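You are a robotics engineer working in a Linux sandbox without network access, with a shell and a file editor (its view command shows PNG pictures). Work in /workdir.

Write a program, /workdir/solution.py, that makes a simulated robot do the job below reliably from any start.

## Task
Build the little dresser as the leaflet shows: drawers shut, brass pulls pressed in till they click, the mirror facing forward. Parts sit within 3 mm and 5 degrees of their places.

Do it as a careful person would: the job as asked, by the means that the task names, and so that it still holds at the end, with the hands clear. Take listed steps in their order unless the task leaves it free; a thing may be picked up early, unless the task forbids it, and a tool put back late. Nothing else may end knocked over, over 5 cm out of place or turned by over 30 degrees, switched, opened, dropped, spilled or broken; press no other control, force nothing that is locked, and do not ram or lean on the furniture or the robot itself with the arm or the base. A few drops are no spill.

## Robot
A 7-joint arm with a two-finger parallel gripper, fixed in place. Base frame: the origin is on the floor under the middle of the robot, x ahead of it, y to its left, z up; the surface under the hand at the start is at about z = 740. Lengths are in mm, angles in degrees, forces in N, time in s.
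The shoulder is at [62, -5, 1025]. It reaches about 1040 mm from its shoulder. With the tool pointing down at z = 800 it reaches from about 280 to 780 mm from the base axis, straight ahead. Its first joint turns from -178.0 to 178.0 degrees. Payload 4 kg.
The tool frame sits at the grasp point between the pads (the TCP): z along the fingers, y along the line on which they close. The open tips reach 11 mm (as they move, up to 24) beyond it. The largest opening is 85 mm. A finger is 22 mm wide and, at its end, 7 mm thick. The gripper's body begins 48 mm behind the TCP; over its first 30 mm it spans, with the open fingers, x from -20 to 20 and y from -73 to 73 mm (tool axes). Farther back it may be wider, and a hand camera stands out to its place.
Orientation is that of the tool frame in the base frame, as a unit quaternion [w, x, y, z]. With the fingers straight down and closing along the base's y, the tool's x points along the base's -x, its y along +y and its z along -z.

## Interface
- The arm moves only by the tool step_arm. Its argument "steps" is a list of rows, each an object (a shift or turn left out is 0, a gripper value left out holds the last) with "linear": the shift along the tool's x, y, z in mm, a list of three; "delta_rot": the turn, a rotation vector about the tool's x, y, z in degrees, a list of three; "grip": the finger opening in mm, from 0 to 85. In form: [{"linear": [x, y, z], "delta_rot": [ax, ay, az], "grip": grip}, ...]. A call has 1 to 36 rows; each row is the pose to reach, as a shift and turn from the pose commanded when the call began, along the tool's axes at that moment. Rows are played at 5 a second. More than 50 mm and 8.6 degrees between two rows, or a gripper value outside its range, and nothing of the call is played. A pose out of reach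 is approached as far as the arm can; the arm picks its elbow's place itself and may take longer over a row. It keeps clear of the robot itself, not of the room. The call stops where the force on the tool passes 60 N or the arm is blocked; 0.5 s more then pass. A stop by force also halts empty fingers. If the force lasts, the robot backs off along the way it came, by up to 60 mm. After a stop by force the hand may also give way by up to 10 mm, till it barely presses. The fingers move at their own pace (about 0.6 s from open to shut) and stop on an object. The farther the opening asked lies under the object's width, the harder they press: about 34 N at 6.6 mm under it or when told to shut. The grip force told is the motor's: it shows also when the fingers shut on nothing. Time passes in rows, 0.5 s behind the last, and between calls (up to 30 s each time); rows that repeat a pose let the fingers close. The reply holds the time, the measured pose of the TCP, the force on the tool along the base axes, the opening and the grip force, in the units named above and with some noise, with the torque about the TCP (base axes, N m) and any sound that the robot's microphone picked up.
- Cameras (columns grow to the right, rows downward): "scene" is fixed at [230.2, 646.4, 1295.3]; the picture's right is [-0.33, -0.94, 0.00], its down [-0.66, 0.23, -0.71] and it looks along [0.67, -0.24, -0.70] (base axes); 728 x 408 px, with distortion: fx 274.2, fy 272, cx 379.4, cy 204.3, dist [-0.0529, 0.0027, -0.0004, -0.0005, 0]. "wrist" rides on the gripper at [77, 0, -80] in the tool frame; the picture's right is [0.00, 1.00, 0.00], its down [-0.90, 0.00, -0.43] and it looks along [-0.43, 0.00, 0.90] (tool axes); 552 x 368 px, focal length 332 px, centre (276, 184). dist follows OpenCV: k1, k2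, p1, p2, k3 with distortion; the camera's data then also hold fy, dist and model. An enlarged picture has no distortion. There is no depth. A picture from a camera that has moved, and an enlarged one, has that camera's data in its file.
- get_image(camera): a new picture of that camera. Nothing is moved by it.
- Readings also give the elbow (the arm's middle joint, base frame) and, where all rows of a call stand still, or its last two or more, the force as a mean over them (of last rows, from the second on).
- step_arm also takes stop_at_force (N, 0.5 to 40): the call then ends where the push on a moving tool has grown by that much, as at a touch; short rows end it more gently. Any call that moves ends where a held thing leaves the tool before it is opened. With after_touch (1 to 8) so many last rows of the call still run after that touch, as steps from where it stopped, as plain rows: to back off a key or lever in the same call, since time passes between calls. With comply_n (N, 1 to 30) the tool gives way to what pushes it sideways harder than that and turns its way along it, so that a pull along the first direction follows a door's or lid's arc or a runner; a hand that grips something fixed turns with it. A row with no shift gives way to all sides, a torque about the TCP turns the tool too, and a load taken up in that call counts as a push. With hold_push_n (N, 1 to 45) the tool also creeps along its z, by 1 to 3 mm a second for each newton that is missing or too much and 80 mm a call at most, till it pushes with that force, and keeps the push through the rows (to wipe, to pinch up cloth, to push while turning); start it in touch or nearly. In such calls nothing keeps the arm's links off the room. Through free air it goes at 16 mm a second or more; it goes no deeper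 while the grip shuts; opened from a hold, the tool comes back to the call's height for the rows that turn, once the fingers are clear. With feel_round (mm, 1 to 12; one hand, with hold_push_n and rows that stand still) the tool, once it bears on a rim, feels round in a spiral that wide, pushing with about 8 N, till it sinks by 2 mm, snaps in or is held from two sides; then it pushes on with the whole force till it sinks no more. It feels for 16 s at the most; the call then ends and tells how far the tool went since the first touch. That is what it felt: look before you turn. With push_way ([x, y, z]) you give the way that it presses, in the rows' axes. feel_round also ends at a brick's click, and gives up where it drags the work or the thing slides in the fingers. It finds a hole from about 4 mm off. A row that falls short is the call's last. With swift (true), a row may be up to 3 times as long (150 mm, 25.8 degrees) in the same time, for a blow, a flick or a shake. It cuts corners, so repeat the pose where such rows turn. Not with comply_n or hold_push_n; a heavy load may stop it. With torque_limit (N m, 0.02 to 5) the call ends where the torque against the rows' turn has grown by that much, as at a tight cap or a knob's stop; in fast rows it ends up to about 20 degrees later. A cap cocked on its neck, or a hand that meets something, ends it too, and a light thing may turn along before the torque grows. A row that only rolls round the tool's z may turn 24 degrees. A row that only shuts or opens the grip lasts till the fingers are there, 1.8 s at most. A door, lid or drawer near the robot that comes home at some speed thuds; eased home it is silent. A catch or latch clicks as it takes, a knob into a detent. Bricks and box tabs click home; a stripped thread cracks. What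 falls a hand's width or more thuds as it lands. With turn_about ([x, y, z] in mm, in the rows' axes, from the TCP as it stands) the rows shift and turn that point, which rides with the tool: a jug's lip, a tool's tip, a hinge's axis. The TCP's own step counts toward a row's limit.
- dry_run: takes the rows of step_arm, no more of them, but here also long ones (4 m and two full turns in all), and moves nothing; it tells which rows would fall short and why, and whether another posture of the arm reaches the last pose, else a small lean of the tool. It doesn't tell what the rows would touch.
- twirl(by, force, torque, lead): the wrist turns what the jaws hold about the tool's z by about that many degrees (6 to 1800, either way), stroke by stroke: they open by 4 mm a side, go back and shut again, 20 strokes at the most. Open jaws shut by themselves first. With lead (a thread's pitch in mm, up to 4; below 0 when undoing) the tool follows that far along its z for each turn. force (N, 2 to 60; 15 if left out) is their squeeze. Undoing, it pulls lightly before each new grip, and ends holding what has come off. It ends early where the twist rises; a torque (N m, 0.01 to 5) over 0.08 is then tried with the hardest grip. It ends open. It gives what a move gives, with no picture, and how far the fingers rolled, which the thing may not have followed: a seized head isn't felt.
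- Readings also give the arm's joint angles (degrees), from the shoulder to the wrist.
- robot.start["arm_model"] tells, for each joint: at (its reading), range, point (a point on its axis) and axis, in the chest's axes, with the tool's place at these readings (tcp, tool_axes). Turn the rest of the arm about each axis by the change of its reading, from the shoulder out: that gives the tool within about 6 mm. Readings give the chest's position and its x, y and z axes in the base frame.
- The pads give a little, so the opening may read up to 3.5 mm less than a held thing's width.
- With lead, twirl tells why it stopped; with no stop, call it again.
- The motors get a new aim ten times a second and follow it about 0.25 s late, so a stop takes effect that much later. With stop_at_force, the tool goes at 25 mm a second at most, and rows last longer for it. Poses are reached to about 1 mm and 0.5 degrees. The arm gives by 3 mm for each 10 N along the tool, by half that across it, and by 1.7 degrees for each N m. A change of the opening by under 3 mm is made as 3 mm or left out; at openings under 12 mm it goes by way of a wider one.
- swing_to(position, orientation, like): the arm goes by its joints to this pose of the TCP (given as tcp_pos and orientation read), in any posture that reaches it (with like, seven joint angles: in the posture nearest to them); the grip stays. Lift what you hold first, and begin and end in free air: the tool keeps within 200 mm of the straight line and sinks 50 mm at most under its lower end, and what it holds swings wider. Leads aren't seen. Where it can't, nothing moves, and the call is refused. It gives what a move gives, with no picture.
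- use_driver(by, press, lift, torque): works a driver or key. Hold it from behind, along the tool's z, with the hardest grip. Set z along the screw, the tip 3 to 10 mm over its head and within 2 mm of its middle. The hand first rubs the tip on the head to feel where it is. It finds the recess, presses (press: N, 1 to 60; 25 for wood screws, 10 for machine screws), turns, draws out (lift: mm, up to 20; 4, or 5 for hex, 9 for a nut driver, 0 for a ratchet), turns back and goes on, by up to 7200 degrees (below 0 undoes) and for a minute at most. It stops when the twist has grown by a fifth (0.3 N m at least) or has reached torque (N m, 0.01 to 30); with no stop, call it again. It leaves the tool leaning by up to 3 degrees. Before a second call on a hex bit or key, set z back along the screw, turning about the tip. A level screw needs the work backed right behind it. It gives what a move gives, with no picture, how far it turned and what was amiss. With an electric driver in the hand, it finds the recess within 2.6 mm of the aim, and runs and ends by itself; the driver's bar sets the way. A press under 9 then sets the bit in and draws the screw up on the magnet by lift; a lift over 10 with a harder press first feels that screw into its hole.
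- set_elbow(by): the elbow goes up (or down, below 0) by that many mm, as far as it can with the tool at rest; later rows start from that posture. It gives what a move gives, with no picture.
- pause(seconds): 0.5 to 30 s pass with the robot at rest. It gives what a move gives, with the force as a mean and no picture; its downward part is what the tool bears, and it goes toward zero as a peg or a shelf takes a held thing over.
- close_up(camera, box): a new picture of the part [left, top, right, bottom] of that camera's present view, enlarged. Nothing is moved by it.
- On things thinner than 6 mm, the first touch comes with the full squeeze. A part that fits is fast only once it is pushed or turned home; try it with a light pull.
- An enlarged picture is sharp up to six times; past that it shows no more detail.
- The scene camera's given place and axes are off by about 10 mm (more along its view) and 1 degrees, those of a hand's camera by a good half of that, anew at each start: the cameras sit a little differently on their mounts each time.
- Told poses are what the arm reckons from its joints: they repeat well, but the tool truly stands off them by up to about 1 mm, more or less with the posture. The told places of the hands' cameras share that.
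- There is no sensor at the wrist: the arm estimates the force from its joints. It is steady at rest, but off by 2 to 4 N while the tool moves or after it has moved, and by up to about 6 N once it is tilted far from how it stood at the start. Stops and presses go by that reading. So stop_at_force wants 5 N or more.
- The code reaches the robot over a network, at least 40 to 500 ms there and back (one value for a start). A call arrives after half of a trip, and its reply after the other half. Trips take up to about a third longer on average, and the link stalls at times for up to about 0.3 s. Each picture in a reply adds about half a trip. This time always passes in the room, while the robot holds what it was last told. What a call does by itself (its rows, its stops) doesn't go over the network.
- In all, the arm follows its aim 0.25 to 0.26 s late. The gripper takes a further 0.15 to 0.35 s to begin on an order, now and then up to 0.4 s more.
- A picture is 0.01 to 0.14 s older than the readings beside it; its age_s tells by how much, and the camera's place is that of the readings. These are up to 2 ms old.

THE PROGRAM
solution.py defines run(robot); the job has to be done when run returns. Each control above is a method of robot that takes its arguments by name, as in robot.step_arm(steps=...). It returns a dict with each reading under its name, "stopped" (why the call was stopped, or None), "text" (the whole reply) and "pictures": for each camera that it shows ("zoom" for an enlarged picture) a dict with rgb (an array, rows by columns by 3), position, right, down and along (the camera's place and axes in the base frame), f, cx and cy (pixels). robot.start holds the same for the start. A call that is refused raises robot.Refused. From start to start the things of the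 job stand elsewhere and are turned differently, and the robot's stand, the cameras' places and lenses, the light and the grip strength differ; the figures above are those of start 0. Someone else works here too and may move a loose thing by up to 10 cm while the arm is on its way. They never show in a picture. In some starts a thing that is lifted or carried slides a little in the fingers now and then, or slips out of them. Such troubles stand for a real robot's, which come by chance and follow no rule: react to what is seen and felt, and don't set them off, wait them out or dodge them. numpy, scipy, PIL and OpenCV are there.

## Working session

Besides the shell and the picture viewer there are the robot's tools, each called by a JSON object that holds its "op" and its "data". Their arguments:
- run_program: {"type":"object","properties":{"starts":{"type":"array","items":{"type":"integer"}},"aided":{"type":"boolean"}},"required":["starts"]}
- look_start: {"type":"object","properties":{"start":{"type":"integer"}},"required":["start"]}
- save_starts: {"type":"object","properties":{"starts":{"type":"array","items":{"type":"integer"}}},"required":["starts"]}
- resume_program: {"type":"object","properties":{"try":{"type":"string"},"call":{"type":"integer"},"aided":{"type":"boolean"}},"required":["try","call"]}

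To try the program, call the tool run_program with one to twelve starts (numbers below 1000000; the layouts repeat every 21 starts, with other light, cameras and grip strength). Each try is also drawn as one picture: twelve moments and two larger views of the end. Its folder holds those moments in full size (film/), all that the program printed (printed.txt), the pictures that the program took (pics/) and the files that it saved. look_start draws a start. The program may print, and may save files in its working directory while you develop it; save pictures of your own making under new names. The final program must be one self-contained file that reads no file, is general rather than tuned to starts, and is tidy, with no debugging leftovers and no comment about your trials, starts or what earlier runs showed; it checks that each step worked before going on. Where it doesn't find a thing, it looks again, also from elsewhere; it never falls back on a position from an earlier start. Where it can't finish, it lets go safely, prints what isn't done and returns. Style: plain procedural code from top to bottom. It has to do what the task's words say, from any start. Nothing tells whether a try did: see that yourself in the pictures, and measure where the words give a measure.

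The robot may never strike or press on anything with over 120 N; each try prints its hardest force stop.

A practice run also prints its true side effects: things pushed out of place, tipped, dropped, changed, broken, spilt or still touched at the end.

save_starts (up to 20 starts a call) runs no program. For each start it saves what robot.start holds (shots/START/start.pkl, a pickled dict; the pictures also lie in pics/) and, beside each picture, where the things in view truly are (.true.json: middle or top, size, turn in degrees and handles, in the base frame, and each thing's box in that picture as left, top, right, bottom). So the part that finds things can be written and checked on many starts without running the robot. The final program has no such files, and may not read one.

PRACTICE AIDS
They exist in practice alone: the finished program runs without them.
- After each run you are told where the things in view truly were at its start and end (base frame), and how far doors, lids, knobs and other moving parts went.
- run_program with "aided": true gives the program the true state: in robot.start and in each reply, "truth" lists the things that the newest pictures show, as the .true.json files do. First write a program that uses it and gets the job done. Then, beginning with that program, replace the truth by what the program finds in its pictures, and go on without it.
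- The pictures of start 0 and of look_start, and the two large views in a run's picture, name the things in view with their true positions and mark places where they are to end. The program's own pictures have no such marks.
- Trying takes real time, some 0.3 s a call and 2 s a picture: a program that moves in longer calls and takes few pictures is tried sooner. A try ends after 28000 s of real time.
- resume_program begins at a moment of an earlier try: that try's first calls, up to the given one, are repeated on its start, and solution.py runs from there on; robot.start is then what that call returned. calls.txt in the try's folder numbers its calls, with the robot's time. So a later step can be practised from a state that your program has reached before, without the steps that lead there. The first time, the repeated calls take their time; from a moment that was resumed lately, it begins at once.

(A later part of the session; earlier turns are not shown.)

```bash
cd /workdir; cat src/f_plan.py
```

```text
# ---------------------------------------------------------------- holds

HOVER = 75
PANELS = ("left side", "right side", "back", "mirror")


def hold_of(tool, width, opening, cost, skew=np.eye(4), patch=shift(z=8), lever=np.inf):
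    """The tool's pose in a part's frame, how thick the part is there, and the hold's drawbacks.

    The part turns by `skew` as it is taken up.  The pads press it round `patch`, and keep it
    from swivelling as long as its weight acts within `lever` of that.
    """
    return SimpleNamespace(tool=tool, width=width, opening=opening, cost=cost, skew=skew,
                           patch=patch, lever=lever)


def top_holds(width, opening, spot, heading, alongs, leans, foot=None):
    """Holds from above, from either end of a part.

    The camera should see the part's near `foot`: how far out and how high that is, and how far
    out the camera has to be for it.
    """
    found = []
    for end, along, lean in product((0, 180), alongs, leans):
        tool = shift(x=along, z=spot[2]) @ downward(0, lean)
        cost = 0.08 * abs(along) + 0.12 * abs(lean)
        if foot:
            camera = tool @ MOUNT
            _, down, ahead = apply(inverse(camera), (foot[0], 0, foot[1]))
            cost += min(max(foot[2] - camera[0, 3], 0)
                        + 2 * max(-np.degrees(down / ahead) - 27, 0), 20)
        found.append(hold_of(shift(*spot[:2]) @ turn(z=heading + end) @ tool, width, opening, cost))
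    return found


def pull_holds():
    """Holds on a pull's head in which the pads end just behind the pin and just over the table."""
    found = []
    for lean in (20, 24, 28, 32):
        tool = downward(-90, -lean)
        fore, rear = apply(tool, [(-11, 0, tips(16)), (11, 0, tips(16))])
        found.append(hold_of(shift(y=-1.2 - fore[1], z=-7 - rear[2]) @ tool, 16, 26, 0.4 * lean - 8))
    return found


def tipping_holds(skew):
    """Holds on a pull's head in which the pads clear the table whether it stands or lies."""
    found = []
    for roll, lean, end in product((0, 180), (24, 30, 56, 62), (0, 180)):
        tool = downward(-90, lean) @ turn(z=end)
        _, y, z = apply(tool, [(-11, 0, tips(16)), (11, 0, tips(16))]).min(0)
        found.append(hold_of(turn(y=roll) @ shift(y=-13.2 - y, z=-7.4 - z) @ tool, 16, 26, 10, skew))
    return found


def handling(holds, lift, hosts, looks, way=(0, 0, 1), turns=((0, 0, 0),)):
    """How a part is put in.

    It comes free of its stand after `lift`.  `hosts` tells which parts take it in, and at which
    of its points.  It goes home against `way`, with a look at each of the distances in `looks`,
    the last just before it enters.  It sits the same after each of the `turns`.
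    """
    return SimpleNamespace(holds=holds, lift=lift, hosts=hosts, looks=looks, way=np.array(way),
                           turns=[turn(*by) for by in turns])


LEANS = range(-40, 41, 5)
EITHER_WAY = ((0, 0, 0), (0, 0, 180))
SIDE = handling(top_holds(10, 26, (0, 4, 128), 90, range(-20, 31, 10), LEANS, (60, 0, 78)),
                14, {"plinth": (0, 0, 0)}, (50, 19))
HANDLING = {
    "left side": SIDE, "right side": SIDE,
    "back": handling(top_holds(6, 34, (0, 0, 120), 0, range(20, 61, 10), LEANS, (89.5, 0, 107)),
                     14, {"left side": (-89.5, 0, 128), "right side": (89.5, 0, 128)}, (168, 133),
                     turns=EITHER_WAY),
    "drawer": handling(top_holds(9, 25, (0, -4.5, 35), 0, range(-20, 21, 10), LEANS[3:-3], (80, 32, 0)),
                       40, {"left side": (-85, 0, 16), "right side": (85, 0, 16)}, (109, 109), (0, -1, 0)),
    "top": handling(top_holds(22, 40, (0, 0, 46), 0, (0,), (0,)),
                    20, {"left side": (-90, 0, 4), "right side": (90, 0, 4)}, (42, 12)),
    "pull": handling(pull_holds(), 10, {"drawer": (0, 0, 0)}, (30, 12), (0, -1, 0),
                     [(0, roll, 0) for roll in (0, -20, 20, -40, 40)]),
    "post": handling(top_holds(12, 26, (0, 0, 92), 90, (0,), LEANS, (7.5, 0, 30)),
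                     12, {"top": (0, 0, 12)}, (48, 17), turns=EITHER_WAY),
    "mirror": handling(top_holds(8, 30, (0, 0, 100), 0, range(0, 46, 9), LEANS, (66, 0, 84)),
                       14, {"post 1": (-70, 0, 70), "post 2": (70, 0, 70)}, (104, 75, 19)),
}


def side_pinches(inward):
    return [(-5, 5, -56, 64, 0, 133, 0), (-5, 5, -38, 38, 128, 133, 1),
            (*sorted((5 * inward, 12 * inward)), -53.5, 47, 37, 84, 2)]


# Where else the fingers can pinch a part: boxes, each with the axis along which they close.
PINCHES = {
    "left side": side_pinches(1), "right side": side_pinches(-1),
    "back": [(-89.5, 89.5, -3, 3, 0, 127, 1)],
    "drawer": [(-93.7, 93.7, -9, 0, 0, 40, 1), (-78, 78, 97, 103, 4, 32, 1),
               (-84, -78, 0, 97, 4, 32, 0), (78, 84, 0, 97, 4, 32, 0)],
    "top": [(-40, 40, -11, 11, 20, 34, 1), (-105.8, 105.8, -69, 69, 0, 20, 2)],
    "pull": [(-8, 8, -13, -1, -1.6, 1.6, 0), (-2.5, 2.5, -14, 8, -2.5, 2.5, 1)],
    "post": [(-6, 6, -6, 6, *part, axis) for part in ((2, 35), (35, 80)) for axis in (0, 1)],
    "mirror": [(-61, 61, -4, 4, 0, 100, 1), (-79, -61, -3, 3, 56, 68, 2), (61, 79, -3, 3, 56, 68, 2)],
}


def skews_of(name, frame):
    """The turns that a part may make as the fingers shut on it, each with its cost."""
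    if kind_of(name) != "pull" or stand_of(name) != name:
        return [(np.eye(4), 0)]
    head = shift(*apply(frame, (0, -7, 0)))
    costs = {by: abs(by) * np.hypot(*frame[:2, 1]) for by in range(-75, 91, 15)}
    return [(inverse(frame) @ head @ turn(z=by) @ inverse(head) @ frame, cost)
            for by, cost in costs.items() if cost < 35]


def sites_of(name):
    """The middles and half sizes of a part's pinches, with y across their faces, either way up."""
    found = []
    for (*box, axis), flip in product(PINCHES[kind_of(name)], (0, 180)):
        low, high = np.reshape(box, (3, 2)).T
        site = pose((low + high) / 2, ((0, 0, 90), (0, 0, 0), (90, 0, 0))[axis]) @ turn(z=flip)
        found.append((site, np.abs((high - low) @ site[:3, :3]) / 2))
    return found


def pinches_at(name, base, half, angle, depths):
    """Holds on the two faces of a box of a part, with the tool turned by an angle between them."""
    width = 2 * half[1]
    face = (np.arange(1500)[:, None] * (0.7549, 0, 0.5698) % 1 * 2 - 1) * half * (1, 0, 1)
    x, _, z = apply(turn(y=-angle), face).T
    weight = apply(inverse(base), middle_of(name))[::2]
    volume = np.diff(boxes_of(name)[:, :6])[:, ::2].prod(1).sum()
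    found = []
    for side, depth in product(np.linspace(x.min() - 7, x.max() + 7, 15), depths):
        strip = np.abs(x - side) < 11
        tip = z[strip].min() + depth if strip.any() else -999
        covered = strip & (z < tip) & (z > tip - 34)
        area = 4 * half[0] * half[2] * covered.mean()
        if area > 15:
            patch = np.array([x[covered].mean(), z[covered].mean()])
            aim = np.array([side, tip - tips(width)])
            rim = min(11 - abs(patch[0] - side), tip - patch[1])
            cost = 150 / area + 12 / rim + 0.7 * np.linalg.norm(patch - weight) / np.sqrt(area)
            found.append(hold_of(base @ shift(aim[0], 0, aim[1]), width, 85, cost,
                                 patch=shift(*np.insert(patch - aim, 1, 0)),
                                 lever=7e5 * np.sqrt(area) / volume))
    return found


def lever_of(name, frame, hold):
    """How far beside the pads' patch the weight of a part at this pose acts to swivel it."""
    pads = frame @ hold.tool @ hold.patch
    return np.cross(middle_of(name, frame) - pads[:3, 3], (0, 0, -1)) @ pads[:3, 1]


def swivel(name, frame, hold):
    """Adds to a hold how far the part's weight will turn it between the pads."""
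    while abs(lever := lever_of(name, frame @ hold.skew, hold)) > max(hold.lever, 10):
        pads = hold.tool @ hold.patch
        step = pads @ turn(y=4 * np.sign(lever)) @ inverse(pads)
        hold.tool, hold.skew, hold.cost = inverse(step) @ hold.tool, hold.skew @ step, hold.cost + 0.5
    return hold


def clear_holds(name, frame, holds, opening, others):
    """A few of the best of these holds in which the fingers, this far open, touch nothing."""
    tools = np.array([frame @ hold.skew @ hold.tool for hold in holds]).reshape(-1, 4, 4)
    high = (tools[:, 2, :3] @ hand_corners(opening).T).min(1) + tools[:, 2, 3] > state.table + 0.4
    if not high.any():
        return []
    holds, tools = [hold for hold, keep in zip(holds, high) if keep], tools[high]
    gaps = np.minimum.reduce([
        clearance(tools, hand_boxes(opening), joined(solids(frame, boxes_of(name)), others)),
        clearance(tools, hand_boxes(holds[0].width + 2), others),
        clearance([hold.tool for hold in holds], hand_boxes(holds[0].width + 2),
                  solids(np.eye(4), boxes_of(name)))])
    found = [SimpleNamespace(**{**vars(hold), "opening": opening, "cost": hold.cost + 3 * max(1 - gap, 0)})
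             for hold, gap in zip(holds, gaps) if gap > 0.4]
    return [swivel(name, frame, hold) for hold in sorted(found, key=lambda hold: hold.cost)[:7:2]]


def pinches(name, frame):
    """All sorts of holds by which the fingers could take a part as it lies."""
    others = obstacles(without=[name])
    found = []
    for (skew, extra), (site, half), angle in product(skews_of(name, frame), sites_of(name), range(0, 360, 8)):
        base = site @ turn(y=angle)
        if (frame @ skew @ base)[2, 2] < -0.2:
            holds = pinches_at(name, base, half, angle, (4, 6, 9, 13, 18, 24))
            for margin, risk in ((14, 0), (8, 8)):
                for hold in holds:
                    hold.skew, hold.cost = skew, hold.cost + (risk or extra)
                clear = clear_holds(name, frame, holds, min(2 * half[1] + margin, 85), others)
                if clear:
                    found += clear
                    break
    return found


def scoops(name, frame):
    """Holds that reach under the edge of a panel that lies about flat, and tip it up."""
    others = obstacles(without=[name])
    found = []
    for (site, half), angle, pitch in product(sites_of(name)[:2], range(0, 360, 15), (20, 32, 45)):
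        base, up = site @ turn(y=angle), np.sign((frame @ site)[2, 1])
        if -0.85 < (frame @ base @ turn(x=up * pitch))[2, 2] < -0.55 and abs((frame @ site)[2, 1]) > 0.8:
            opening = round(2 * half[1] / np.cos(np.radians(pitch)) + 13 * np.tan(np.radians(pitch)) + 6)
            holds = pinches_at(name, base, half, angle, (13,))
            for hold in holds:
                under = (hold.tool @ shift(0, -up * half[1], tips(hold.width) - 13) @ turn(x=up * pitch)
                         @ shift(0, up * (opening / 2 - 2.5), 13 - tips(opening)))
                hold.skew, hold.cost = under @ inverse(hold.tool), hold.cost + pitch / 3
            found += clear_holds(name, frame, holds, opening, others)
    return found


def special_holds(name, frame):
    """The holds that are made for this kind of part, as far as they serve to move it elsewhere."""
    if kind_of(name) != "pull":
        return HANDLING[kind_of(name)].holds + (scoops(name, frame) if name in PANELS else [])
    return [hold for skew, _ in skews_of(name, frame) for hold in tipping_holds(skew) if frame[2, 1] > 0.9]


# ---------------------------------------------------------------- places

STEPS = ("right side", "left side", "back", "drawer 1", "drawer 2", "drawer 3", "top",
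         "pull 1", "pull 2", "pull 3", "post 1", "post 2", "mirror")

SOCKETS = {"rack": [pose((x, 0, 6), (0, 0, yaw)) for x in (96, 32, -32, -96) for yaw in (0, 180)],
           "post holder": [pose((x, 0, 4), (0, 0, yaw)) for x in (-25, 25) for yaw in (0, 90, 180, 270)]}
SIDE_RESTS = [("rack", turn(), 0), ("rack", turn(x=-90), 15), ("rack", turn(x=180), 25),
              (None, turn(y=90), 25), (None, turn(y=-90), 25)]

# Where a part can be set down (in a stand or on the table), how it is turned there, and at what cost.
RESTS = {
    "left side": SIDE_RESTS, "right side": SIDE_RESTS,
    "back": [("rack", turn(z=90) @ turn(y=by), 15 * (by % 180 > 0)) for by in (0, 90, 180, 270)],
    "mirror": [("rack", turn(z=90) @ turn(y=by), cost) for by, cost in ((0, 0), (72.2, 15), (-72.2, 15), (180, 25))]
    + [(None, turn(x=by), 25) for by in (90, -90)],
    "post": [("post holder", turn(), 0)] + [(None, turn(x=90) @ turn(z=by), 15) for by in (0, 90, 180, 270)],
    "drawer": [(None, turn(), 0)] + [(None, turn(y=90 * side) @ turn(z=-5.4 * side), 25) for side in (-1, 1)],
    "top": [(None, turn(), 0)],
    "pull": [(None, turn(), 0), (None, turn(y=180), 0), (None, turn(x=90), 15)],
}


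def stand_of(name):
    """The thing that the part waits in or sits on, or else the part itself."""
    return next((stand for stand, riders in state.riders.items() if name in riders), name)


def move_to_stand(name, stand, frame):
    """Notes that a part has left the stand that it was in, and where it is now."""
    state.riders.get(stand_of(name), {}).pop(name, None)
    if stand:
        state.riders[stand][name] = None
    note(name, frame)


def straightened(name):
    """A part's pose between the fingers: one that leans a little in its stand stands up."""
    stance = state.stances.get(name)
    return state.poses[name] if stance is None else upright(state.poses[name] @ inverse(stance)) @ stance


def tidied(name, frame):
    """Of the poses in which a back or a pull looks just the same, the most upright one."""
    middle = shift(*middle_of(name) * (1, 0, 1))
    step = {"back": 180, "pull": 0.5}.get(kind_of(name), 360)
    return max((frame @ middle @ turn(y=by) @ inverse(middle) for by in np.arange(0, 360, step)),
               key=lambda same: same[2, 2])


def hosts_of(name):
    hosts = HANDLING[kind_of(name)].hosts
    return {name.replace("pull", host) if host == "drawer" else host: at for host, at in hosts.items()}


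def place_of(name):
    """Where a part belongs, going by where the parts that take it in truly stand."""
    place = upright(state.poses["plinth"]) @ PLACES[name]
    points = np.array([apply(inverse(place) @ state.poses[host] @ inverse(PLACES[host]) @ PLACES[name], at)
                       for host, at in hosts_of(name).items()])
    miss = (points - list(hosts_of(name).values())).mean(0)
    miss[2] = state.table + 22 + PLACES[name][2, 3] - place[2, 3] if "pull" in name else miss[2]
    return place @ pose(miss, (0, 0, bearing(points[-1] - points[0])))


def on_way_in(name, out):
    """The part's pose `out` mm before its place; a drawer floats midway between its runners."""
    return place_of(name) @ shift(*(out * HANDLING[kind_of(name)].way + (0, 0, 2.2 * ("drawer" in name))))


def lane_of(name):
    """The part's poses on its way in, from the first look on; a drawer comes down into its lane."""
    frames = [on_way_in(name, out) for out in np.linspace(HANDLING[kind_of(name)].looks[0], 0, 5)]
    return np.array([shift(z=60) @ frames[0]] * ("drawer" in name) + frames)


def free_spots(name, stance):
    """Some roomy places on the table, not far from a part, where it can stand in this way."""
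    hull = cv2.convexHull(np.float32(state.outline))
    low, high = state.outline.min(0), state.outline.max(0)
    frames = np.array([pose((x, y, state.table), (0, 0, yaw)) for x, y, yaw in product(
        np.arange(low[0], high[0], 35), np.arange(low[1], high[1], 35), range(0, 360, 30))])
    corners = corners_of(name, stance)
    frames = frames[[all(cv2.pointPolygonTest(hull, tuple(point[:2]), True) > 10
                         for point in apply(frame, 0.3 * corners)) for frame in frames]]
    others = obstacles(without=[name, "table"])
    if "drawer 3" not in state.riders["plinth"]:
        lane = upright(state.poses["plinth"]) @ shift(y=-120)
        others = joined(others, solids(lane, np.array(block(-100, 100, -60, 60, -20, 100, GREY))))
    room = clearance(frames, np.c_[corners.min(0) - 40, corners.max(0) + 40].reshape(1, 6), others) + 40
    worth = room - np.linalg.norm(frames[:, :3, 3] - middle_of(name, state.poses[name]), axis=1) / 15
    worth[room < 12] = -np.inf
    chosen = []
    while len(chosen) < 70 and worth.max() > -np.inf:
        distance = np.linalg.norm(frames[:, :3, 3] - frames[worth.argmax(), :3, 3], axis=1)
        chosen += list(frames[(distance == 0) & (worth > -np.inf)])
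        worth[distance < 80] = -np.inf
    return chosen


def rest_of(stand, stance, spot, cost, risk):
    return SimpleNamespace(stand=stand, stance=stance, frame=spot @ stance, merit=-cost - risk,
                           upright=not cost, onward=None)


def rests_of(name, ways):
    """The places where a part can be set down, in groups by how it is turned there.

    A post whose turn it is can also be stood straight into its place, and as a last resort
    a held part is let down just as it hangs.
    """
    others = obstacles(without=[name])
    groups = []
    if ways and kind_of(name) == "post":
        groups.append([rest_of("plinth", np.eye(4), ways[0].place @ turn(*by), 0, 15) for by in EITHER_WAY])
    hanging = [(None, inverse(upright(state.poses[name])) @ state.poses[name], 70)] * (state.held == name)
    for stand, rotation, cost in RESTS[kind_of(name)] + hanging:
        points = np.concatenate([apply(rotation, list(product(*box[:6].reshape(3, 2))))
                                 for box in boxes_of(name)])
        stance = shift(0, -middle_of(name, rotation)[1], -points[:, 2].min()) @ rotation
        if stand:
            spots = [upright(state.poses[stand]) @ socket for socket in SOCKETS[stand]]
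            room = clearance(shift(z=3) @ spots @ stance, boxes_of(name), others)
        else:
            spots = free_spots(name, stance)
            room = np.full(len(spots), 3)
        groups.append([rest_of(stand, stance, spot, cost, 2 * max(2 - gap, 0))
                       for spot, gap in zip(spots, room) if gap > 0.3])
    return [group for group in groups if group]


# ---------------------------------------------------------------- planning

HOPELESS = -150


def picking(name, frame, hold):
    """The tool's poses above a part, on it, and with the part lifted."""
    tool = frame @ hold.tool
    return [tool @ shift(z=-HOVER), tool, shift(z=HANDLING[kind_of(name)].lift + 20) @ tool]


def merit_of(tools, hold, others):
    """How easily and how clear of the other things the hand gets to these poses; 0 at best.

    After setbacks some chance is mixed in, so that other ways get their turn.
    """
    ease = posture(*tools)[1]
    if ease < 1:
        return ease - 200
    room = min(clearance(np.array(tools), hand_boxes(hold.opening), others).min(),
               clearance(tools[1], hand_boxes(hold.width), others)[0])
    return min(ease, 12) - 12 + 2 * (min(room, 5) - 5) - 200 * (room < 0.3) - state.doubt * state.random.random()


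def ways_in(name, source):
    """The holds and turns with which a part can be put into its place, best first."""
    how = HANDLING[kind_of(name)]
    others, own = obstacles(without=[source, *in_the_way(name)]), solids(np.eye(4), boxes_of(name))
    lane = lane_of(name)
    found = []
    for hold, spin in product(how.holds, how.turns):
        tools = lane @ spin @ hold.tool
        if clearance(hold.tool, hand_boxes(0)[-1:], own)[0] > 3:
            merit = merit_of([*tools, tools[-1] @ shift(z=-HOVER)], hold, others)
            found.append(SimpleNamespace(merit=merit - hold.cost - 6 * abs(spin[0, 2]), hold=hold, spin=spin,
                                         place=lane[-1] @ spin))
    return sorted(found, key=lambda way: -way.merit)


def straight_plan(name, frame, ways, others):
    """The best way to take a part from this pose straight to its place."""
    best = SimpleNamespace(merit=-999)
    for way in ways:
        if way.merit < max(best.merit, HOPELESS):
            break
        merit = way.merit + merit_of(picking(name, frame, way.hold), way.hold, others)
        if merit > best.merit:
            best = SimpleNamespace(merit=merit, hold=way.hold, spin=way.spin, rest=None)
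    return best


def rest_at(name, rest, frame):
    """Notes that a part has come to a resting place, in about this pose."""
    move_to_stand(name, rest.stand, tidied(name, frame))
    state.stances[name] = rest.stance @ inverse(frame) @ state.poses[name]


def merit_onward(name, rest, ways):
    """How well a part that is not upright at a resting place could be set upright from there."""
    if kind_of(name) == "pull":
        return ways[0].merit - 35
    saved = state.poses, state.riders, state.stances
    same = np.allclose(rest.stance, state.stances.get(name, 0))
    state.poses, state.riders, state.stances = deepcopy(saved)
    rest_at(name, rest, rest.frame)
    merit = max(straight_plan(name, state.poses[name], ways, obstacles(without=[name])).merit,
                detour(name, ways, upright_only=True).merit)
    state.poses, state.riders, state.stances = saved
    return merit if same else max(merit, -85)


def detour(name, ways=None, hold=None, upright_only=False):
    """The best way to set a part down so that it can then be taken in one of these ways.

    With a hold, the part is in the fingers already.
    """
    frame = state.poses[name] if hold else straightened(name)
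    others = obstacles(without=[name])
    takes = [(0, hold)] if hold else [
        (merit_of(picking(name, frame @ one.skew, one), one, others) - one.cost, one)
        for one in pinches(name, frame) + special_holds(name, frame)]
    takes = [(merit, one) for merit, one in takes if merit > HOPELESS]
    pairs = []
    for rests in rests_of(name, ways) if takes else ():
        if upright_only and not rests[0].upright:
            continue
        for rest in rests if ways else ():
            rest.merit += (straight_plan(name, tidied(name, rest.frame), ways, others).merit if rest.upright
                           else ways[0].merit - 35)
        rests.sort(key=lambda rest: -rest.merit)
        for merit, one in takes:
            tools = np.array([frame @ one.skew, rests[0].frame]) @ one.tool
            leans = np.degrees(np.arccos(-0.999 * tools[:, 2, 2]))
            if (leans[1] < 100 and abs(lever_of(name, rests[0].frame, one)) < one.lever
                    and apply(tools[1], hand_corners(one.width))[:, 2].min() > state.table + 0.3):
                pairs.append((merit - 5 - leans @ leans / 700, one, rests))
    best, patience = SimpleNamespace(merit=-999), 12
    pairs.sort(key=lambda pair: -pair[0] - pair[2][0].merit)
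    for count, (merit, one, rests) in enumerate(pairs):
        if count > 12 and best.merit > pairs[0][0] + pairs[0][2][0].merit - 10 - count / 10:
            break
        for rest in rests:
            if merit + rest.merit > max(best.merit, HOPELESS):
                total = merit + rest.merit + merit_of(picking(name, rest.frame, one), one, others)
                if total > max(best.merit, HOPELESS) and ways and not rest.upright:
                    if rest.onward is None and patience:
                        rest.onward, patience = merit_onward(name, rest, ways), patience - 1
                    total += min((-999 if rest.onward is None else rest.onward) - ways[0].merit + 35, 0)
                if total > best.merit:
                    best = SimpleNamespace(merit=total, hold=one, rest=rest)
    return best


def way_to_drag(name):
    """The tool's two poses that drag a panel which lies flat to where it can be taken, if any do."""
    frame, others = state.poses[name], obstacles(without=[name])
    middle = middle_of(name, frame)
    spot = middle + (0, 0, 100 - 100 * cast(middle + (0, 0, 100), middle[None], {name: frame})[0][0])
    fingers = [downward(bearing(spot - state.shoulder) + heading, lean)
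               for heading, lean in product((0, 90, 180, 270), (0, 15, -15, 30, -30))]
    starts = [shift(*spot - tips(0) * tool[:3, 2] + (0, 0, 11 * abs(tool[2, 0]))) @ tool for tool in fingers]
    best, best_merit = None, HOPELESS
    for far, angle in product((25, 45, 70, 100), range(0, 360, 30)):
        by = apply(turn(z=angle), (far, 0, 0))
        there = shift(*by) @ frame
        path = [shift(*share * by + (0, 0, 2)) @ frame for share in np.linspace(0.2, 1, 5)]
        ring = [shift(*middle + by + apply(turn(z=around), (25, 0, 0))) for around in range(0, 360, 45)]
        if (best_merit > -25 or clearance(path, boxes_of(name), others).min() < 0.5
                or clearance(ring, np.zeros((1, 6)), others).max() > 9):
            continue
        merit = max((merit_of(picking(name, there @ hold.skew, hold), hold, others) - hold.cost
                     for hold in scoops(name, there)), default=-999)
        for start in starts if merit > best_merit else ():
            tools = [shift(z=40) @ start, start, shift(*by) @ start]
            total = merit + merit_of(tools, hold_of(start, 0, 0, 0), others) - 10 * (1 + start[2, 2])
            if total > best_merit:
                best, best_merit = tools[1:], total
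    return best


def lane_gaps(name):
    """How far each of the things that stand free is from a part on its way in."""
    lane, built = lane_of(name), ["plinth", *state.riders["plinth"]]
    return {other: clearance(lane, boxes_of(name), solids(frame, boxes_of(other))).min()
            for other, frame in state.poses.items() if other not in built and other != state.held}


def in_the_way(name):
    """The loose parts that have to be set aside before this one can go in."""
    return [other for other, gap in lane_gaps(name).items()
            if gap < 6 and other in STEPS and stand_of(other) == other]


def like_parts(name):
    return [part for part in STEPS if kind_of(part) == kind_of(name) and stand_of(part) != "plinth"]


def give_name(name, source):
    """Swaps the names of two like parts."""
    for table in (state.poses, state.stances, *state.riders.values()):
        table.update({b: table.pop(a) for a, b in {name: source, source: name}.items() if a in table})


def plan(name):
    """Which part to move next on the way to having this one in its place, and how."""
    blocking = in_the_way(name)
    sources = like_parts(name)
    sources = ([part for part in sources if part in blocking]
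               or [part for part in sources if part not in state.stances] or sources)
    for other in blocking:
        if other != sources[0]:
            aside = detour(other)
            if aside.merit > HOPELESS or lane_gaps(name)[other] < 2.5:
                return other, aside
    ways = ways_in(name, sources[0])
    plans = [(part, straight_plan(part, straightened(part), ways, obstacles(without=[part])))
             for part in sources]
    if max(one.merit for _, one in plans) < ways[0].merit - 20:
        for part in sources:
            plans.append((part, detour(part, ways)))
            if plans[-1][1].merit > ways[0].merit - 40:
                break
    source, best = max(plans, key=lambda entry: entry[1].merit)
    give_name(name, source)
    return name, best


def choose_front():
    """The plinth is the same from both sides: makes that one the front which suits the arm."""
    poses, riders = state.poses, state.riders
    merits = {}
    for flip in (0, 180):
        state.poses, state.riders = deepcopy((poses, riders))
        note("plinth", poses["plinth"] @ turn(z=flip))
        merits[flip] = 0
        for name in STEPS:
            ways, blocking = ways_in(name, name), in_the_way(name)
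            gap = min(gap for other, gap in lane_gaps(name).items() if other not in blocking)
            merits[flip] += min(gap - 8, 0) - 200 * (gap < 2) + max(
                ways[0].merit - 20, straight_plan(name, straightened(name), ways, obstacles([name])).merit)
            merits[flip] -= 15 * (name == "drawer 1") * max(len(blocking) - any("drawer" in b for b in blocking), 0)
            move_to_stand(name, "plinth", place_of(name))
    state.poses, state.riders = poses, riders
    note("plinth", poses["plinth"] @ turn(z=max(merits, key=merits.get)))
```

```bash
cd /workdir; sed -n 1,420p src/g_job.py
```

```text
# ---------------------------------------------------------------- measuring at close range

# How far a part may sit off its place in the dresser, or in its stand: shifts, then turns.
PLAY = {"left side": (0.4, 0.4, 0.2, 0.1, 0.5, 0.3), "right side": (0.4, 0.4, 0.2, 0.1, 0.5, 0.3),
        "back": (0.5, 0.4, 0.3, 0.3, 0.1, 0.2), "drawer": (0.8, 0.6, 0.4, 0.2, 0.1, 0.3),
        "top": (0.5, 0.5, 0.3, 0.1, 0.1, 0.3), "pull": (0.3, 0.5, 0.3, 0.3, 0.3, 0.3),
        "post": (0.3, 0.3, 0.2, 1.5, 1.5, 1), "mirror": (1.5, 0.5, 0.3, 2, 0.2, 0.4)}
STOCK_PLAY = {"left side": (0.6, 2, 0.3, 0.2, 1, 0.4), "right side": (0.6, 2, 0.3, 0.2, 1, 0.4),
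              "back": (3, 1, 0.3, 4, 0.1, 0.6), "mirror": (3, 1, 0.3, 3, 0.1, 0.6),
              "post": (0.5, 0.5, 0.2, 2, 2, 1.5)}

# How a part may move between the pads (down, aside, and turning): in a good hold, and in a poor one.
SLIDES = [*product((0, 5, 10, 15, 20), (0, -5, 5), (0,)), *product((0,), (0,), (-8, -5, -2.5, 2.5, 5, 8))]
SWAYS = SLIDES + list(product((0, -8), (0,), range(-44, 45, 4)))


def zoom_on(view, points, margin=15):
    """An enlarged view of these points."""
    pixels = pixels_of(view, points)
    size = np.array(view.free.shape[::-1], float)
    low, high = np.clip(pixels.min(0) - margin, 0, size), np.clip(pixels.max(0) + margin, 0, size)
    half = size * np.clip(((high - low) / size).max(), 0.25, 0.6) / 2
    middle = np.clip((low + high) / 2, half, size - half)
    return look(box=list(np.r_[middle - half, middle + half]))


def brass_share(name, frame, view):
    """How much of a pull at this pose shows as brass."""
    points = apply(frame, SKINS["pull"][0])
    at = pixel_index(view, pixels_of(view, 0.8 * points + 0.2 * middle_of(name, frame)))
    return view.colours[at][view.free[at], BRASS].sum() / max(view.free[at].sum(), 100)


def sight_pull(name, view):
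    """Measures a pull that lies in its pocket or loose; tells whether it is there."""
    frame, miss = state.poses[name], 0
    if stand_of(name) == name:
        spread = (5, 5, 0, 0, 0, 10) if name in state.stances else (1.5, 1.5, 0.3, 1, 0, 3)
        frame, miss = fit_pull(name, [frame], [zoom_on(view, corners_of(name, frame), 50)], spread)
        note(name, frame)
    return miss < (0.4 if name in state.stances else 0.8) and brass_share(name, frame, view) > 0.4


def sight_stock(name):
    """Measures a waiting part from above it; tells whether it is still about where it was."""
    stand, kind = stand_of(name), kind_of(name)
    views = [look()]
    if stand != name and not refine(stand, views):
        there = False
        if find_again(stand):
            return False
    elif kind == "pull":
        there = sight_pull(name, views[0])
    elif stand == name and name in state.stances and state.stances[name][2, 2] > 0.99:
        there = refine(name, views)
        if not there and find_again(name):
            return False
    else:
        views.append(zoom_on(views[0], corners_of(name, state.poses[name])))
        spread = STOCK_PLAY[kind] if stand != name and state.stances[name][2, 2] > 0.99 else (
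            (1, 1, 1, 0.6, 0.6, 0.6) if name not in state.stances else (2.5, 2.5, 2.5, 2, 2, 2))
        frame, share, _ = fit(name, state.poses[name], views, spread)
        there = share > 0.4
        note(name, frame)
    if not there:
        lose(name, state.poses[name])
        raise Trouble(f"the {name} is not where it was")
    return True


def sight_dresser(name, views):
    """Measures the dresser, and the parts that are to take this one in."""
    frame, share, _ = fit("plinth", state.poses["plinth"], views, (1.5, 1.5, 0.5, 0.15, 0.15, 0.7))
    if share < 0.3:
        raise Trouble("the dresser is not where it was")
    note("plinth", frame)
    for host in hosts_of(name):
        if host != "plinth":
            note(host, fit(host, state.poses[host], views, PLAY[kind_of(host)])[0])


def nearest_foot(name, view):
    """The lowest of the held part's edge points that the view shows."""
    points = apply(state.poses[name], EDGES[kind_of(name)][0] + EDGES[kind_of(name)][2])
    points = points[view.free[pixel_index(view, pixels_of(view, points))]
                    & (cast(camera_of(view)[:3, 3], points, {name: state.poses[name]})[0] > 0.999)]
    return points[points[:, 2] < points[:, 2].min(initial=1e6) + 10]


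def sight_held(name, moves=()):
    """Measures how the part sits in the fingers; gives the views.

    It is also looked for where it would be after each of these moves between the pads.
    """
    views = [look()]
    if kind_of(name) == "pull":
        return views
    tool = views[0].tool
    pads = tool @ state.hold.patch @ turn(y=bearing(-tool[2, 2::-2]))
    droop = 1.2 if kind_of(name) == "drawer" else 0.3
    if moves:
        frames = [fit(name, moved(pads, (aside, 0, down, 0, by, 0)) @ inverse(pads) @ tool @ state.taken, views,
                      (2 if aside or by else 0.5, 0.7, 2 if down or by else 0.6, droop, 0.5 + abs(by) / 30, 0.3),
                      pads)[0] for down, aside, by in moves]
        best = np.argmax([proof(name, frame, views[0]) + 2.5 * (i == 0) for i, frame in enumerate(frames)])
        if best or apart(tool @ state.taken, frames[0])[0] > 2:
            state.taken = centred(inverse(tool) @ frames[best], state.hold)
            state.poses[name] = tool @ state.taken
    foot = nearest_foot(name, views[0])
    if kind_of(name) not in BULKY and len(foot):
        views.append(zoom_on(views[0], foot, 60))
    aside = 0.3 if name == "mirror" else 1.2
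    frame, share, _ = fit(name, tool @ state.taken, views, (aside, 0.7, 0.6, droop, 0.5, 0.3), pads)
    state.grasp, state.poses[name] = inverse(tool) @ frame, frame
    if not moves and share < state.share - 0.1:
        return sight_held(name, SLIDES)
    state.share = share
    return views


# ---------------------------------------------------------------- handling the parts

BULKY = ("drawer", "top")

# Where a part is tried next if it does not enter: for one that goes in downward, and level.
NUDGES = (((0, 0), (0, 0), (0, -1.5), (0, 1.5), (1.3, -0.7), (-1.3, -0.7), (1.3, 0.7), (-1.3, 0.7)),
          ((0, 0), (0, 1.8), (0, 0), (0, 3.6), (0, -1.5), (1.3, 1), (-1.3, 1), (0, 5.4)))


def go_to(goal, *later):
    if not travel(goal, *later):
        raise Trouble("no clear way for the arm")


def centred(grasp, hold):
    """The grasp nearest to this one in which the part lies flat between the pads, as in the hold."""
    miss = offset(np.eye(4), grasp @ hold.tool)
    return pose((miss[0], state.pad_middle, miss[2]), miss[3:] * (0, 1, 0)) @ inverse(hold.tool)


def take(name, hold):
    """Takes a part up; tells whether it was still about where the hold was planned for."""
    grip(max(60, hold.opening))
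    planned = picking(name, straightened(name) @ hold.skew, hold)
    go_to(*planned)
    if not sight_stock(name):
        return False
    frame = straightened(name) @ hold.skew
    above, on, lifted = picking(name, frame, hold)
    if apart(planned[1], on)[0] > 10:
        return False
    grip(hold.opening)
    deeper = 1.5 * (kind_of(name) == "pull")
    if creep(on @ shift(z=-20), 8, pace=5) > 2.5 or creep(shift(z=-deeper) @ on, 7) > 2.5 + deeper:
        slide(above)
        raise Trouble(f"the fingers were stopped on their way to the {name}")
    less, more = (4, 2) if np.allclose(hold.skew, np.eye(4)) else (9, 22)
    if not max(hold.width - less, 3) < grip(0) < hold.width + more:
        grip(hold.opening)
        slide(above)
        raise Trouble(f"the fingers missed the {name}")
    state.grasp = state.taken = state.at_first = centred(inverse(measured()) @ frame, hold)
    move_to_stand(name, None, frame)
    state.held, state.hold = name, hold
    lift(name, lifted[2, 3] - on[2, 3])
    return True


def lift(name, least):
    """Lifts the held part free; a panel in a poor hold may swing down, so it goes high and is measured."""
    poor = name in PANELS and state.hold.lever < np.inf
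    rises = np.array([shift(z=least + up) @ state.aim for up in range(0, 141, 20)])
    reached = [i == 0 or posture(rise, state.aim)[1] > 0 for i, rise in enumerate(rises)]
    merits = (np.clip(room_along(rises, obstacles()), 0, 6) + poor * np.arange(len(rises))) * reached
    if creep(rises[merits.argmax()], 20, pace=4) > 3:
        raise Trouble(f"the {name} does not come free")
    if poor:
        sight_held(name, SWAYS)
        state.at_first = state.grasp


def sag():
    """How far the held part seems to have slid down in the fingers."""
    before, now = (middle_of(state.held, state.aim @ grasp)[2] for grasp in (state.at_first, state.grasp))
    return max(before - now, 0)


def let_go(name, stand):
    """Opens the fingers and draws the hand back."""
    state.held = None
    move_to_stand(name, stand, measured() @ state.grasp)
    grip(state.hold.opening)
    creep(state.aim @ shift(z=-HOVER), 12, pace=5)


def wriggle(name, pose_at, start, end, way, swing):
    """Feeds the held part in slowly, swinging it a little to all sides; tells whether it went."""
    middle = shift(*middle_of(name))
    tools = []
    for i, out in enumerate(np.arange(start, end, -0.125)):
        aside = np.zeros(3)
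        aside[way == 0] = swing * np.sin(2 * np.pi * i / np.array([11, 8]))
        wobble = pose(aside, (0, 0, 0.55 * np.sin(2 * np.pi * i / 6.3)))
        tools.append(pose_at(out) @ middle @ wobble @ inverse(middle) @ inverse(state.grasp))
    return follow(tools, stop_at_force=7)


def set_down(name, rest):
    """Brings the held part to a resting place and lets go."""
    spot = inverse(state.poses[rest.stand]) @ rest.frame if rest.stand else None
    depth = HANDLING[kind_of(name)].lift if rest.stand else 0

    def pose_at(out):
        return shift(z=out) @ (upright(state.poses[rest.stand]) @ spot if rest.stand else rest.frame)

    def tool(out):
        return pose_at(out) @ inverse(state.grasp)

    go_to(tool(depth + 35), tool(0))
    for attempt in range(4):
        if kind_of(name) != "pull":
            views = sight_held(name, SLIDES)
            if rest.stand:
                refine(rest.stand, views)
        if creep(tool(depth + 5), 6, pace=4) < 2 or not rest.stand:
            if attempt:
                wriggle(name, pose_at, depth + 2, depth - 4, np.array([0, 0, 1]), attempt / 2)
            if creep(tool(-2.5 - sag()), 5, pace=1) < 7 + sag() + 2 * attempt or not rest.stand:
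                slide(shift(z=0.7) @ state.aim)
                let_go(name, rest.stand)
                return rest_at(name, rest, pose_at(0))
        slide(tool(depth + 12), 3)
    raise Trouble(f"the {name} could not be set down")


def still_out(name, tool):
    """How far the held part is from its place, along its way in, with the tool at this pose."""
    return (inverse(place_of(name)) @ tool @ state.grasp)[:3, 3] @ HANDLING[kind_of(name)].way


def press_home(name, tool):
    """Pushes the held pull into its hole; tells whether it clicked."""
    creep(tool(-1), 8, pace=1.5)
    for out in range(-3, -12, -2):
        if ("snap" in state.sounds or still_out(name, measured()) > 5
                or np.linalg.norm(state.reply["wrist_force"]) > 14):
            break
        slide(tool(out), 2)
    return "snap" in state.sounds


def push_home(name, tool, slack):
    """Pushes the held part home; tells whether it came within `slack` of its place.

    A wide part that meets something at one end turns between the pads before any force is felt.
    """
    how = HANDLING[kind_of(name)]
    if kind_of(name) in ("back", "top", "mirror"):
        before = state.grasp
        creep(tool(max(how.looks[-1] - 21, -1.5)), 7, pace=1.5)
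        sight_held(name, SLIDES)
        if abs(offset(inverse(before), inverse(state.grasp))[4]) > 1.8:
            return False
    creep(tool(-2.5 - sag() * how.way[2]), 8, pace=2)
    return still_out(name, measured()) < slack


def take_up_play(name):
    """Draws a seated part forward within its play, since pushing the drawers in sets all back."""
    plinth = upright(state.poses["plinth"])
    behind = (inverse(plinth @ PLACES[name]) @ measured() @ state.grasp)[1, 3]
    creep(shift(*-np.clip(behind + 0.4, -1.8, 1.8) * plinth[:3, 1] + (0, 0, 0.7)) @ state.aim, 6, pace=0.5)


def put_in(name, chosen):
    """Brings the held part to its place, pushes it home and lets go."""
    how = HANDLING[kind_of(name)]
    aside = np.zeros(3)

    def pose_at(out):
        return on_way_in(name, out) @ shift(*aside) @ chosen.spin

    def tool(out):
        return pose_at(out) @ inverse(state.grasp)

    def sight(moves=()):
        views = sight_held(name, moves)
        if kind_of(name) not in BULKY:
            sight_dresser(name, views)

    go_to(*(lane_of(name) @ chosen.spin @ inverse(state.grasp)))
    sight(SLIDES)
    for out in how.looks[1:]:
        if creep(tool(out), 6, pace=3) > 2:
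            raise Trouble(f"the {name} met something on its way in")
        sight()
    state.sounds = ""
    mouth = how.looks[-1] - 5
    for attempt, aside[how.way == 0] in enumerate(NUDGES[abs(how.way[1])]):
        creep(tool(mouth + 3), 7)
        if attempt or kind_of(name) in ("back", "mirror"):
            wriggle(name, pose_at, mouth + 2, mouth - 3.5, how.way, 1.0 if attempt else 0.3)
        # A part that is stopped again and again, well inside, has slid down unseen and is home.
        slack = np.clip(mouth - 4, 3.5, 16) if attempt > 1 and how.way[2] else 3.5
        if press_home(name, tool) if kind_of(name) == "pull" else push_home(name, tool, slack):
            if name in ("top", "mirror"):
                take_up_play(name)
            return let_go(name, "plinth")
        back = (how.looks[-1] - still_out(name, state.aim)) * place_of(name)[:3, :3] @ how.way
        slide(shift(*back) @ state.aim, 3)
        sight(SLIDES)
    slide(tool(how.looks[0]), 3)
    raise Trouble(f"the {name} does not go into its place")


def shows_in_place(name, views):
    """Measures a part that was let go; tells whether it sits in its place."""
    note(name, place_of(name))
    sight_dresser(name, views)
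    if kind_of(name) == "pull":
        return max(brass_share(name, place_of(name), view) for view in views) > 0.25
    frame, share, _ = fit(name, place_of(name), views, np.maximum(PLAY[kind_of(name)], 0.7))
    note(name, frame)
    return share > 0.45


def check(name):
    """Looks at a part that was put in, if need be also from elsewhere."""
    if not (shows_in_place(name, [look()]) or shows_in_place(name, views_of(name, place_of(name), 330, 3))):
        lose(name, state.poses[name])
        raise Trouble(f"the {name} does not show in its place")


# ---------------------------------------------------------------- the job

def prepare():
    """Finds the kit, and how the camera sits on the hand."""
    state.white = white_of(state.robot.start["pictures"]["wrist"]["rgb"])
    views = survey()
    calibrate()
    for name in LOOSE[1:]:
        if name in state.poses:
            refine(name, [best_view(middle_of(name, state.poses[name]), views)], (6, 6, 0.5, 0.1, 0.1, 1.5))
    state.outline = np.concatenate([corners_of(name, frame)[:, :2] for name, frame in state.poses.items()])
    choose_front()


def preview(name):
    """Measures the dresser from near the pose in which a bulky part will hide it."""
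    above = (place_of(name) @ (shift(z=60) if name == "top" else shift(y=35, z=100))
             @ ways_in(name, name)[0].hold.tool)
    sight_dresser(name, views_from([shift(z=up) @ above for up in (30, 0, 60)], 1))


def withdraw():
    """Draws the hand out from among the things, by the roomiest way."""
    if not state.held:
        grip(max(state.reply["gripper_width"], 30))
    others = obstacles()
    if room_along(state.aim[None], others)[0] < 25:
        ways = [-state.aim[:3, 2], np.array([0, 0, 1]), -state.poses["plinth"][:3, 1]]
        paths = [np.array([shift(*far * way) @ state.aim for far in (5, 10, 20, 35, 50)]) for way in ways]
        creep(max(paths, key=lambda path: np.minimum(room_along(path, others), 10).sum())[-1], 15, pace=4)


def put_aside(ways=None):
    """Sets the held part down where it can be taken again, if possible in one of these ways."""
    look()
    hold = hold_of(inverse(state.grasp), state.hold.width, state.hold.opening, 0, lever=state.hold.lever)
    chosen = detour(state.held, ways, hold)
    if chosen.merit < HOPELESS:
        raise Impasse(f"there is no place to set the {state.held} down")
    set_down(state.held, chosen.rest)


def drag(name, start, end):
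    """Drags a part along with the shut fingers pressing lightly on it, and looks where it is then."""
    grip(0)
    go_to(shift(z=40) @ start, start, end)
    creep(shift(z=-4) @ start, 6, pace=1.5)
    slide(shift(z=-1.2) @ state.aim)
    creep(end @ inverse(start) @ state.aim, 15, pace=4)
    slide(shift(z=40) @ state.aim)
    grip(60)
    lose(name, end @ inverse(start) @ state.poses[name])
    seek(name)


def recover():
    """Empties the hand, finds what is missing, and measures the things on the table anew."""
    withdraw()
    if state.held:
        put_aside()
    for name in list(state.lost):
        seek(name)
        distance, angle = apart(state.poses[name], state.poses["plinth"] @ PLACES[name])
        if distance < 3 and angle < 4 and kind_of(name) != "pull":
            move_to_stand(name, "plinth", state.poses[name])
    views = views_of("plinth", state.poses["plinth"], 450, 2)
    if not refine("plinth", views, (6, 6, 0.5, 0.1, 0.1, 3)) and not find_again("plinth"):
        raise Impasse("the dresser is not to be found")


def advance(name):
    """Makes one move towards having a part in its place."""
    part, chosen = plan(name)
    if chosen.merit < HOPELESS:
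        if stand_of(part) == part:
            if part in PANELS and (ends := way_to_drag(part)):
                return drag(part, *ends)
            lose(part, state.poses[part])
        raise Impasse(f"there is no way to take the {part}")
    if kind_of(name) in BULKY and not chosen.rest:
        preview(name)
    if not take(part, chosen.hold):
        return
    if not chosen.rest:
        put_in(name, chosen)
    elif apart(inverse(state.grasp), chosen.hold.tool)[1] > 5 and part in PANELS:
        put_aside(ways_in(name, name) if part == name else None)
```

```bash
cd /workdir; sed -n 421,900p src/g_job.py
```

```text
    else:
        set_down(part, chosen.rest)


def build(name):
    """Gets a part into its place, trying anew after a mishap."""
    troubled, impasses, state.doubt = False, 0, 0
    for _ in range(30):
        try:
            if troubled:
                recover()
            troubled = False
            if stand_of(name) != "plinth":
                advance(name)
            if stand_of(name) == "plinth":
                return check(name)
        except Trouble as trouble:
            print(f"At the {name}: {trouble}.")
            troubled, impasses = True, impasses + isinstance(trouble, Impasse)
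            state.doubt = min(state.doubt + 5 * (not state.lost), 25)
            if impasses == 3:
                break
    raise Trouble(f"the {name} could not be put in")


def inspect():
    """Takes the hand clear of the dresser and tells which parts do not show in their places."""
    keep_above(200)
    state.unseen = 0
    grip(85)
    views = views_of("plinth", shift(z=90) @ state.poses["plinth"], 400, 3)
    refine("plinth", views)
    amiss = []
    for name in STEPS:
        place = upright(state.poses["plinth"]) @ PLACES[name]
        if kind_of(name) != "pull":
            frame = fit(name, state.poses[name], views, np.maximum(PLAY[kind_of(name)], 0.7))[0]
            if np.linalg.norm(middle_of(name, frame) - middle_of(name, place)) > 3 or apart(frame, place)[1] > 5:
                amiss.append(name)
    return amiss


def give_up():
    """Sets down what is held, if that can be done, and takes the hand out of the way."""
    try:
        withdraw()
        if state.held:
            put_aside()
        keep_above(200)
    except Trouble as trouble:
        print(f"While clearing away: {trouble}.")


def run(robot):
    begin(robot)
    try:
        prepare()
        for name in STEPS:
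            build(name)
        amiss = inspect()
        print(f"Not quite in place: {', '.join(amiss)}." if amiss else "The dresser is built.")
    except Trouble as trouble:
        left = [name for name in STEPS if stand_of(name) != "plinth"]
        print(f"Stopped, since {trouble}. Not put in: {', '.join(left)}.")
        give_up()
```

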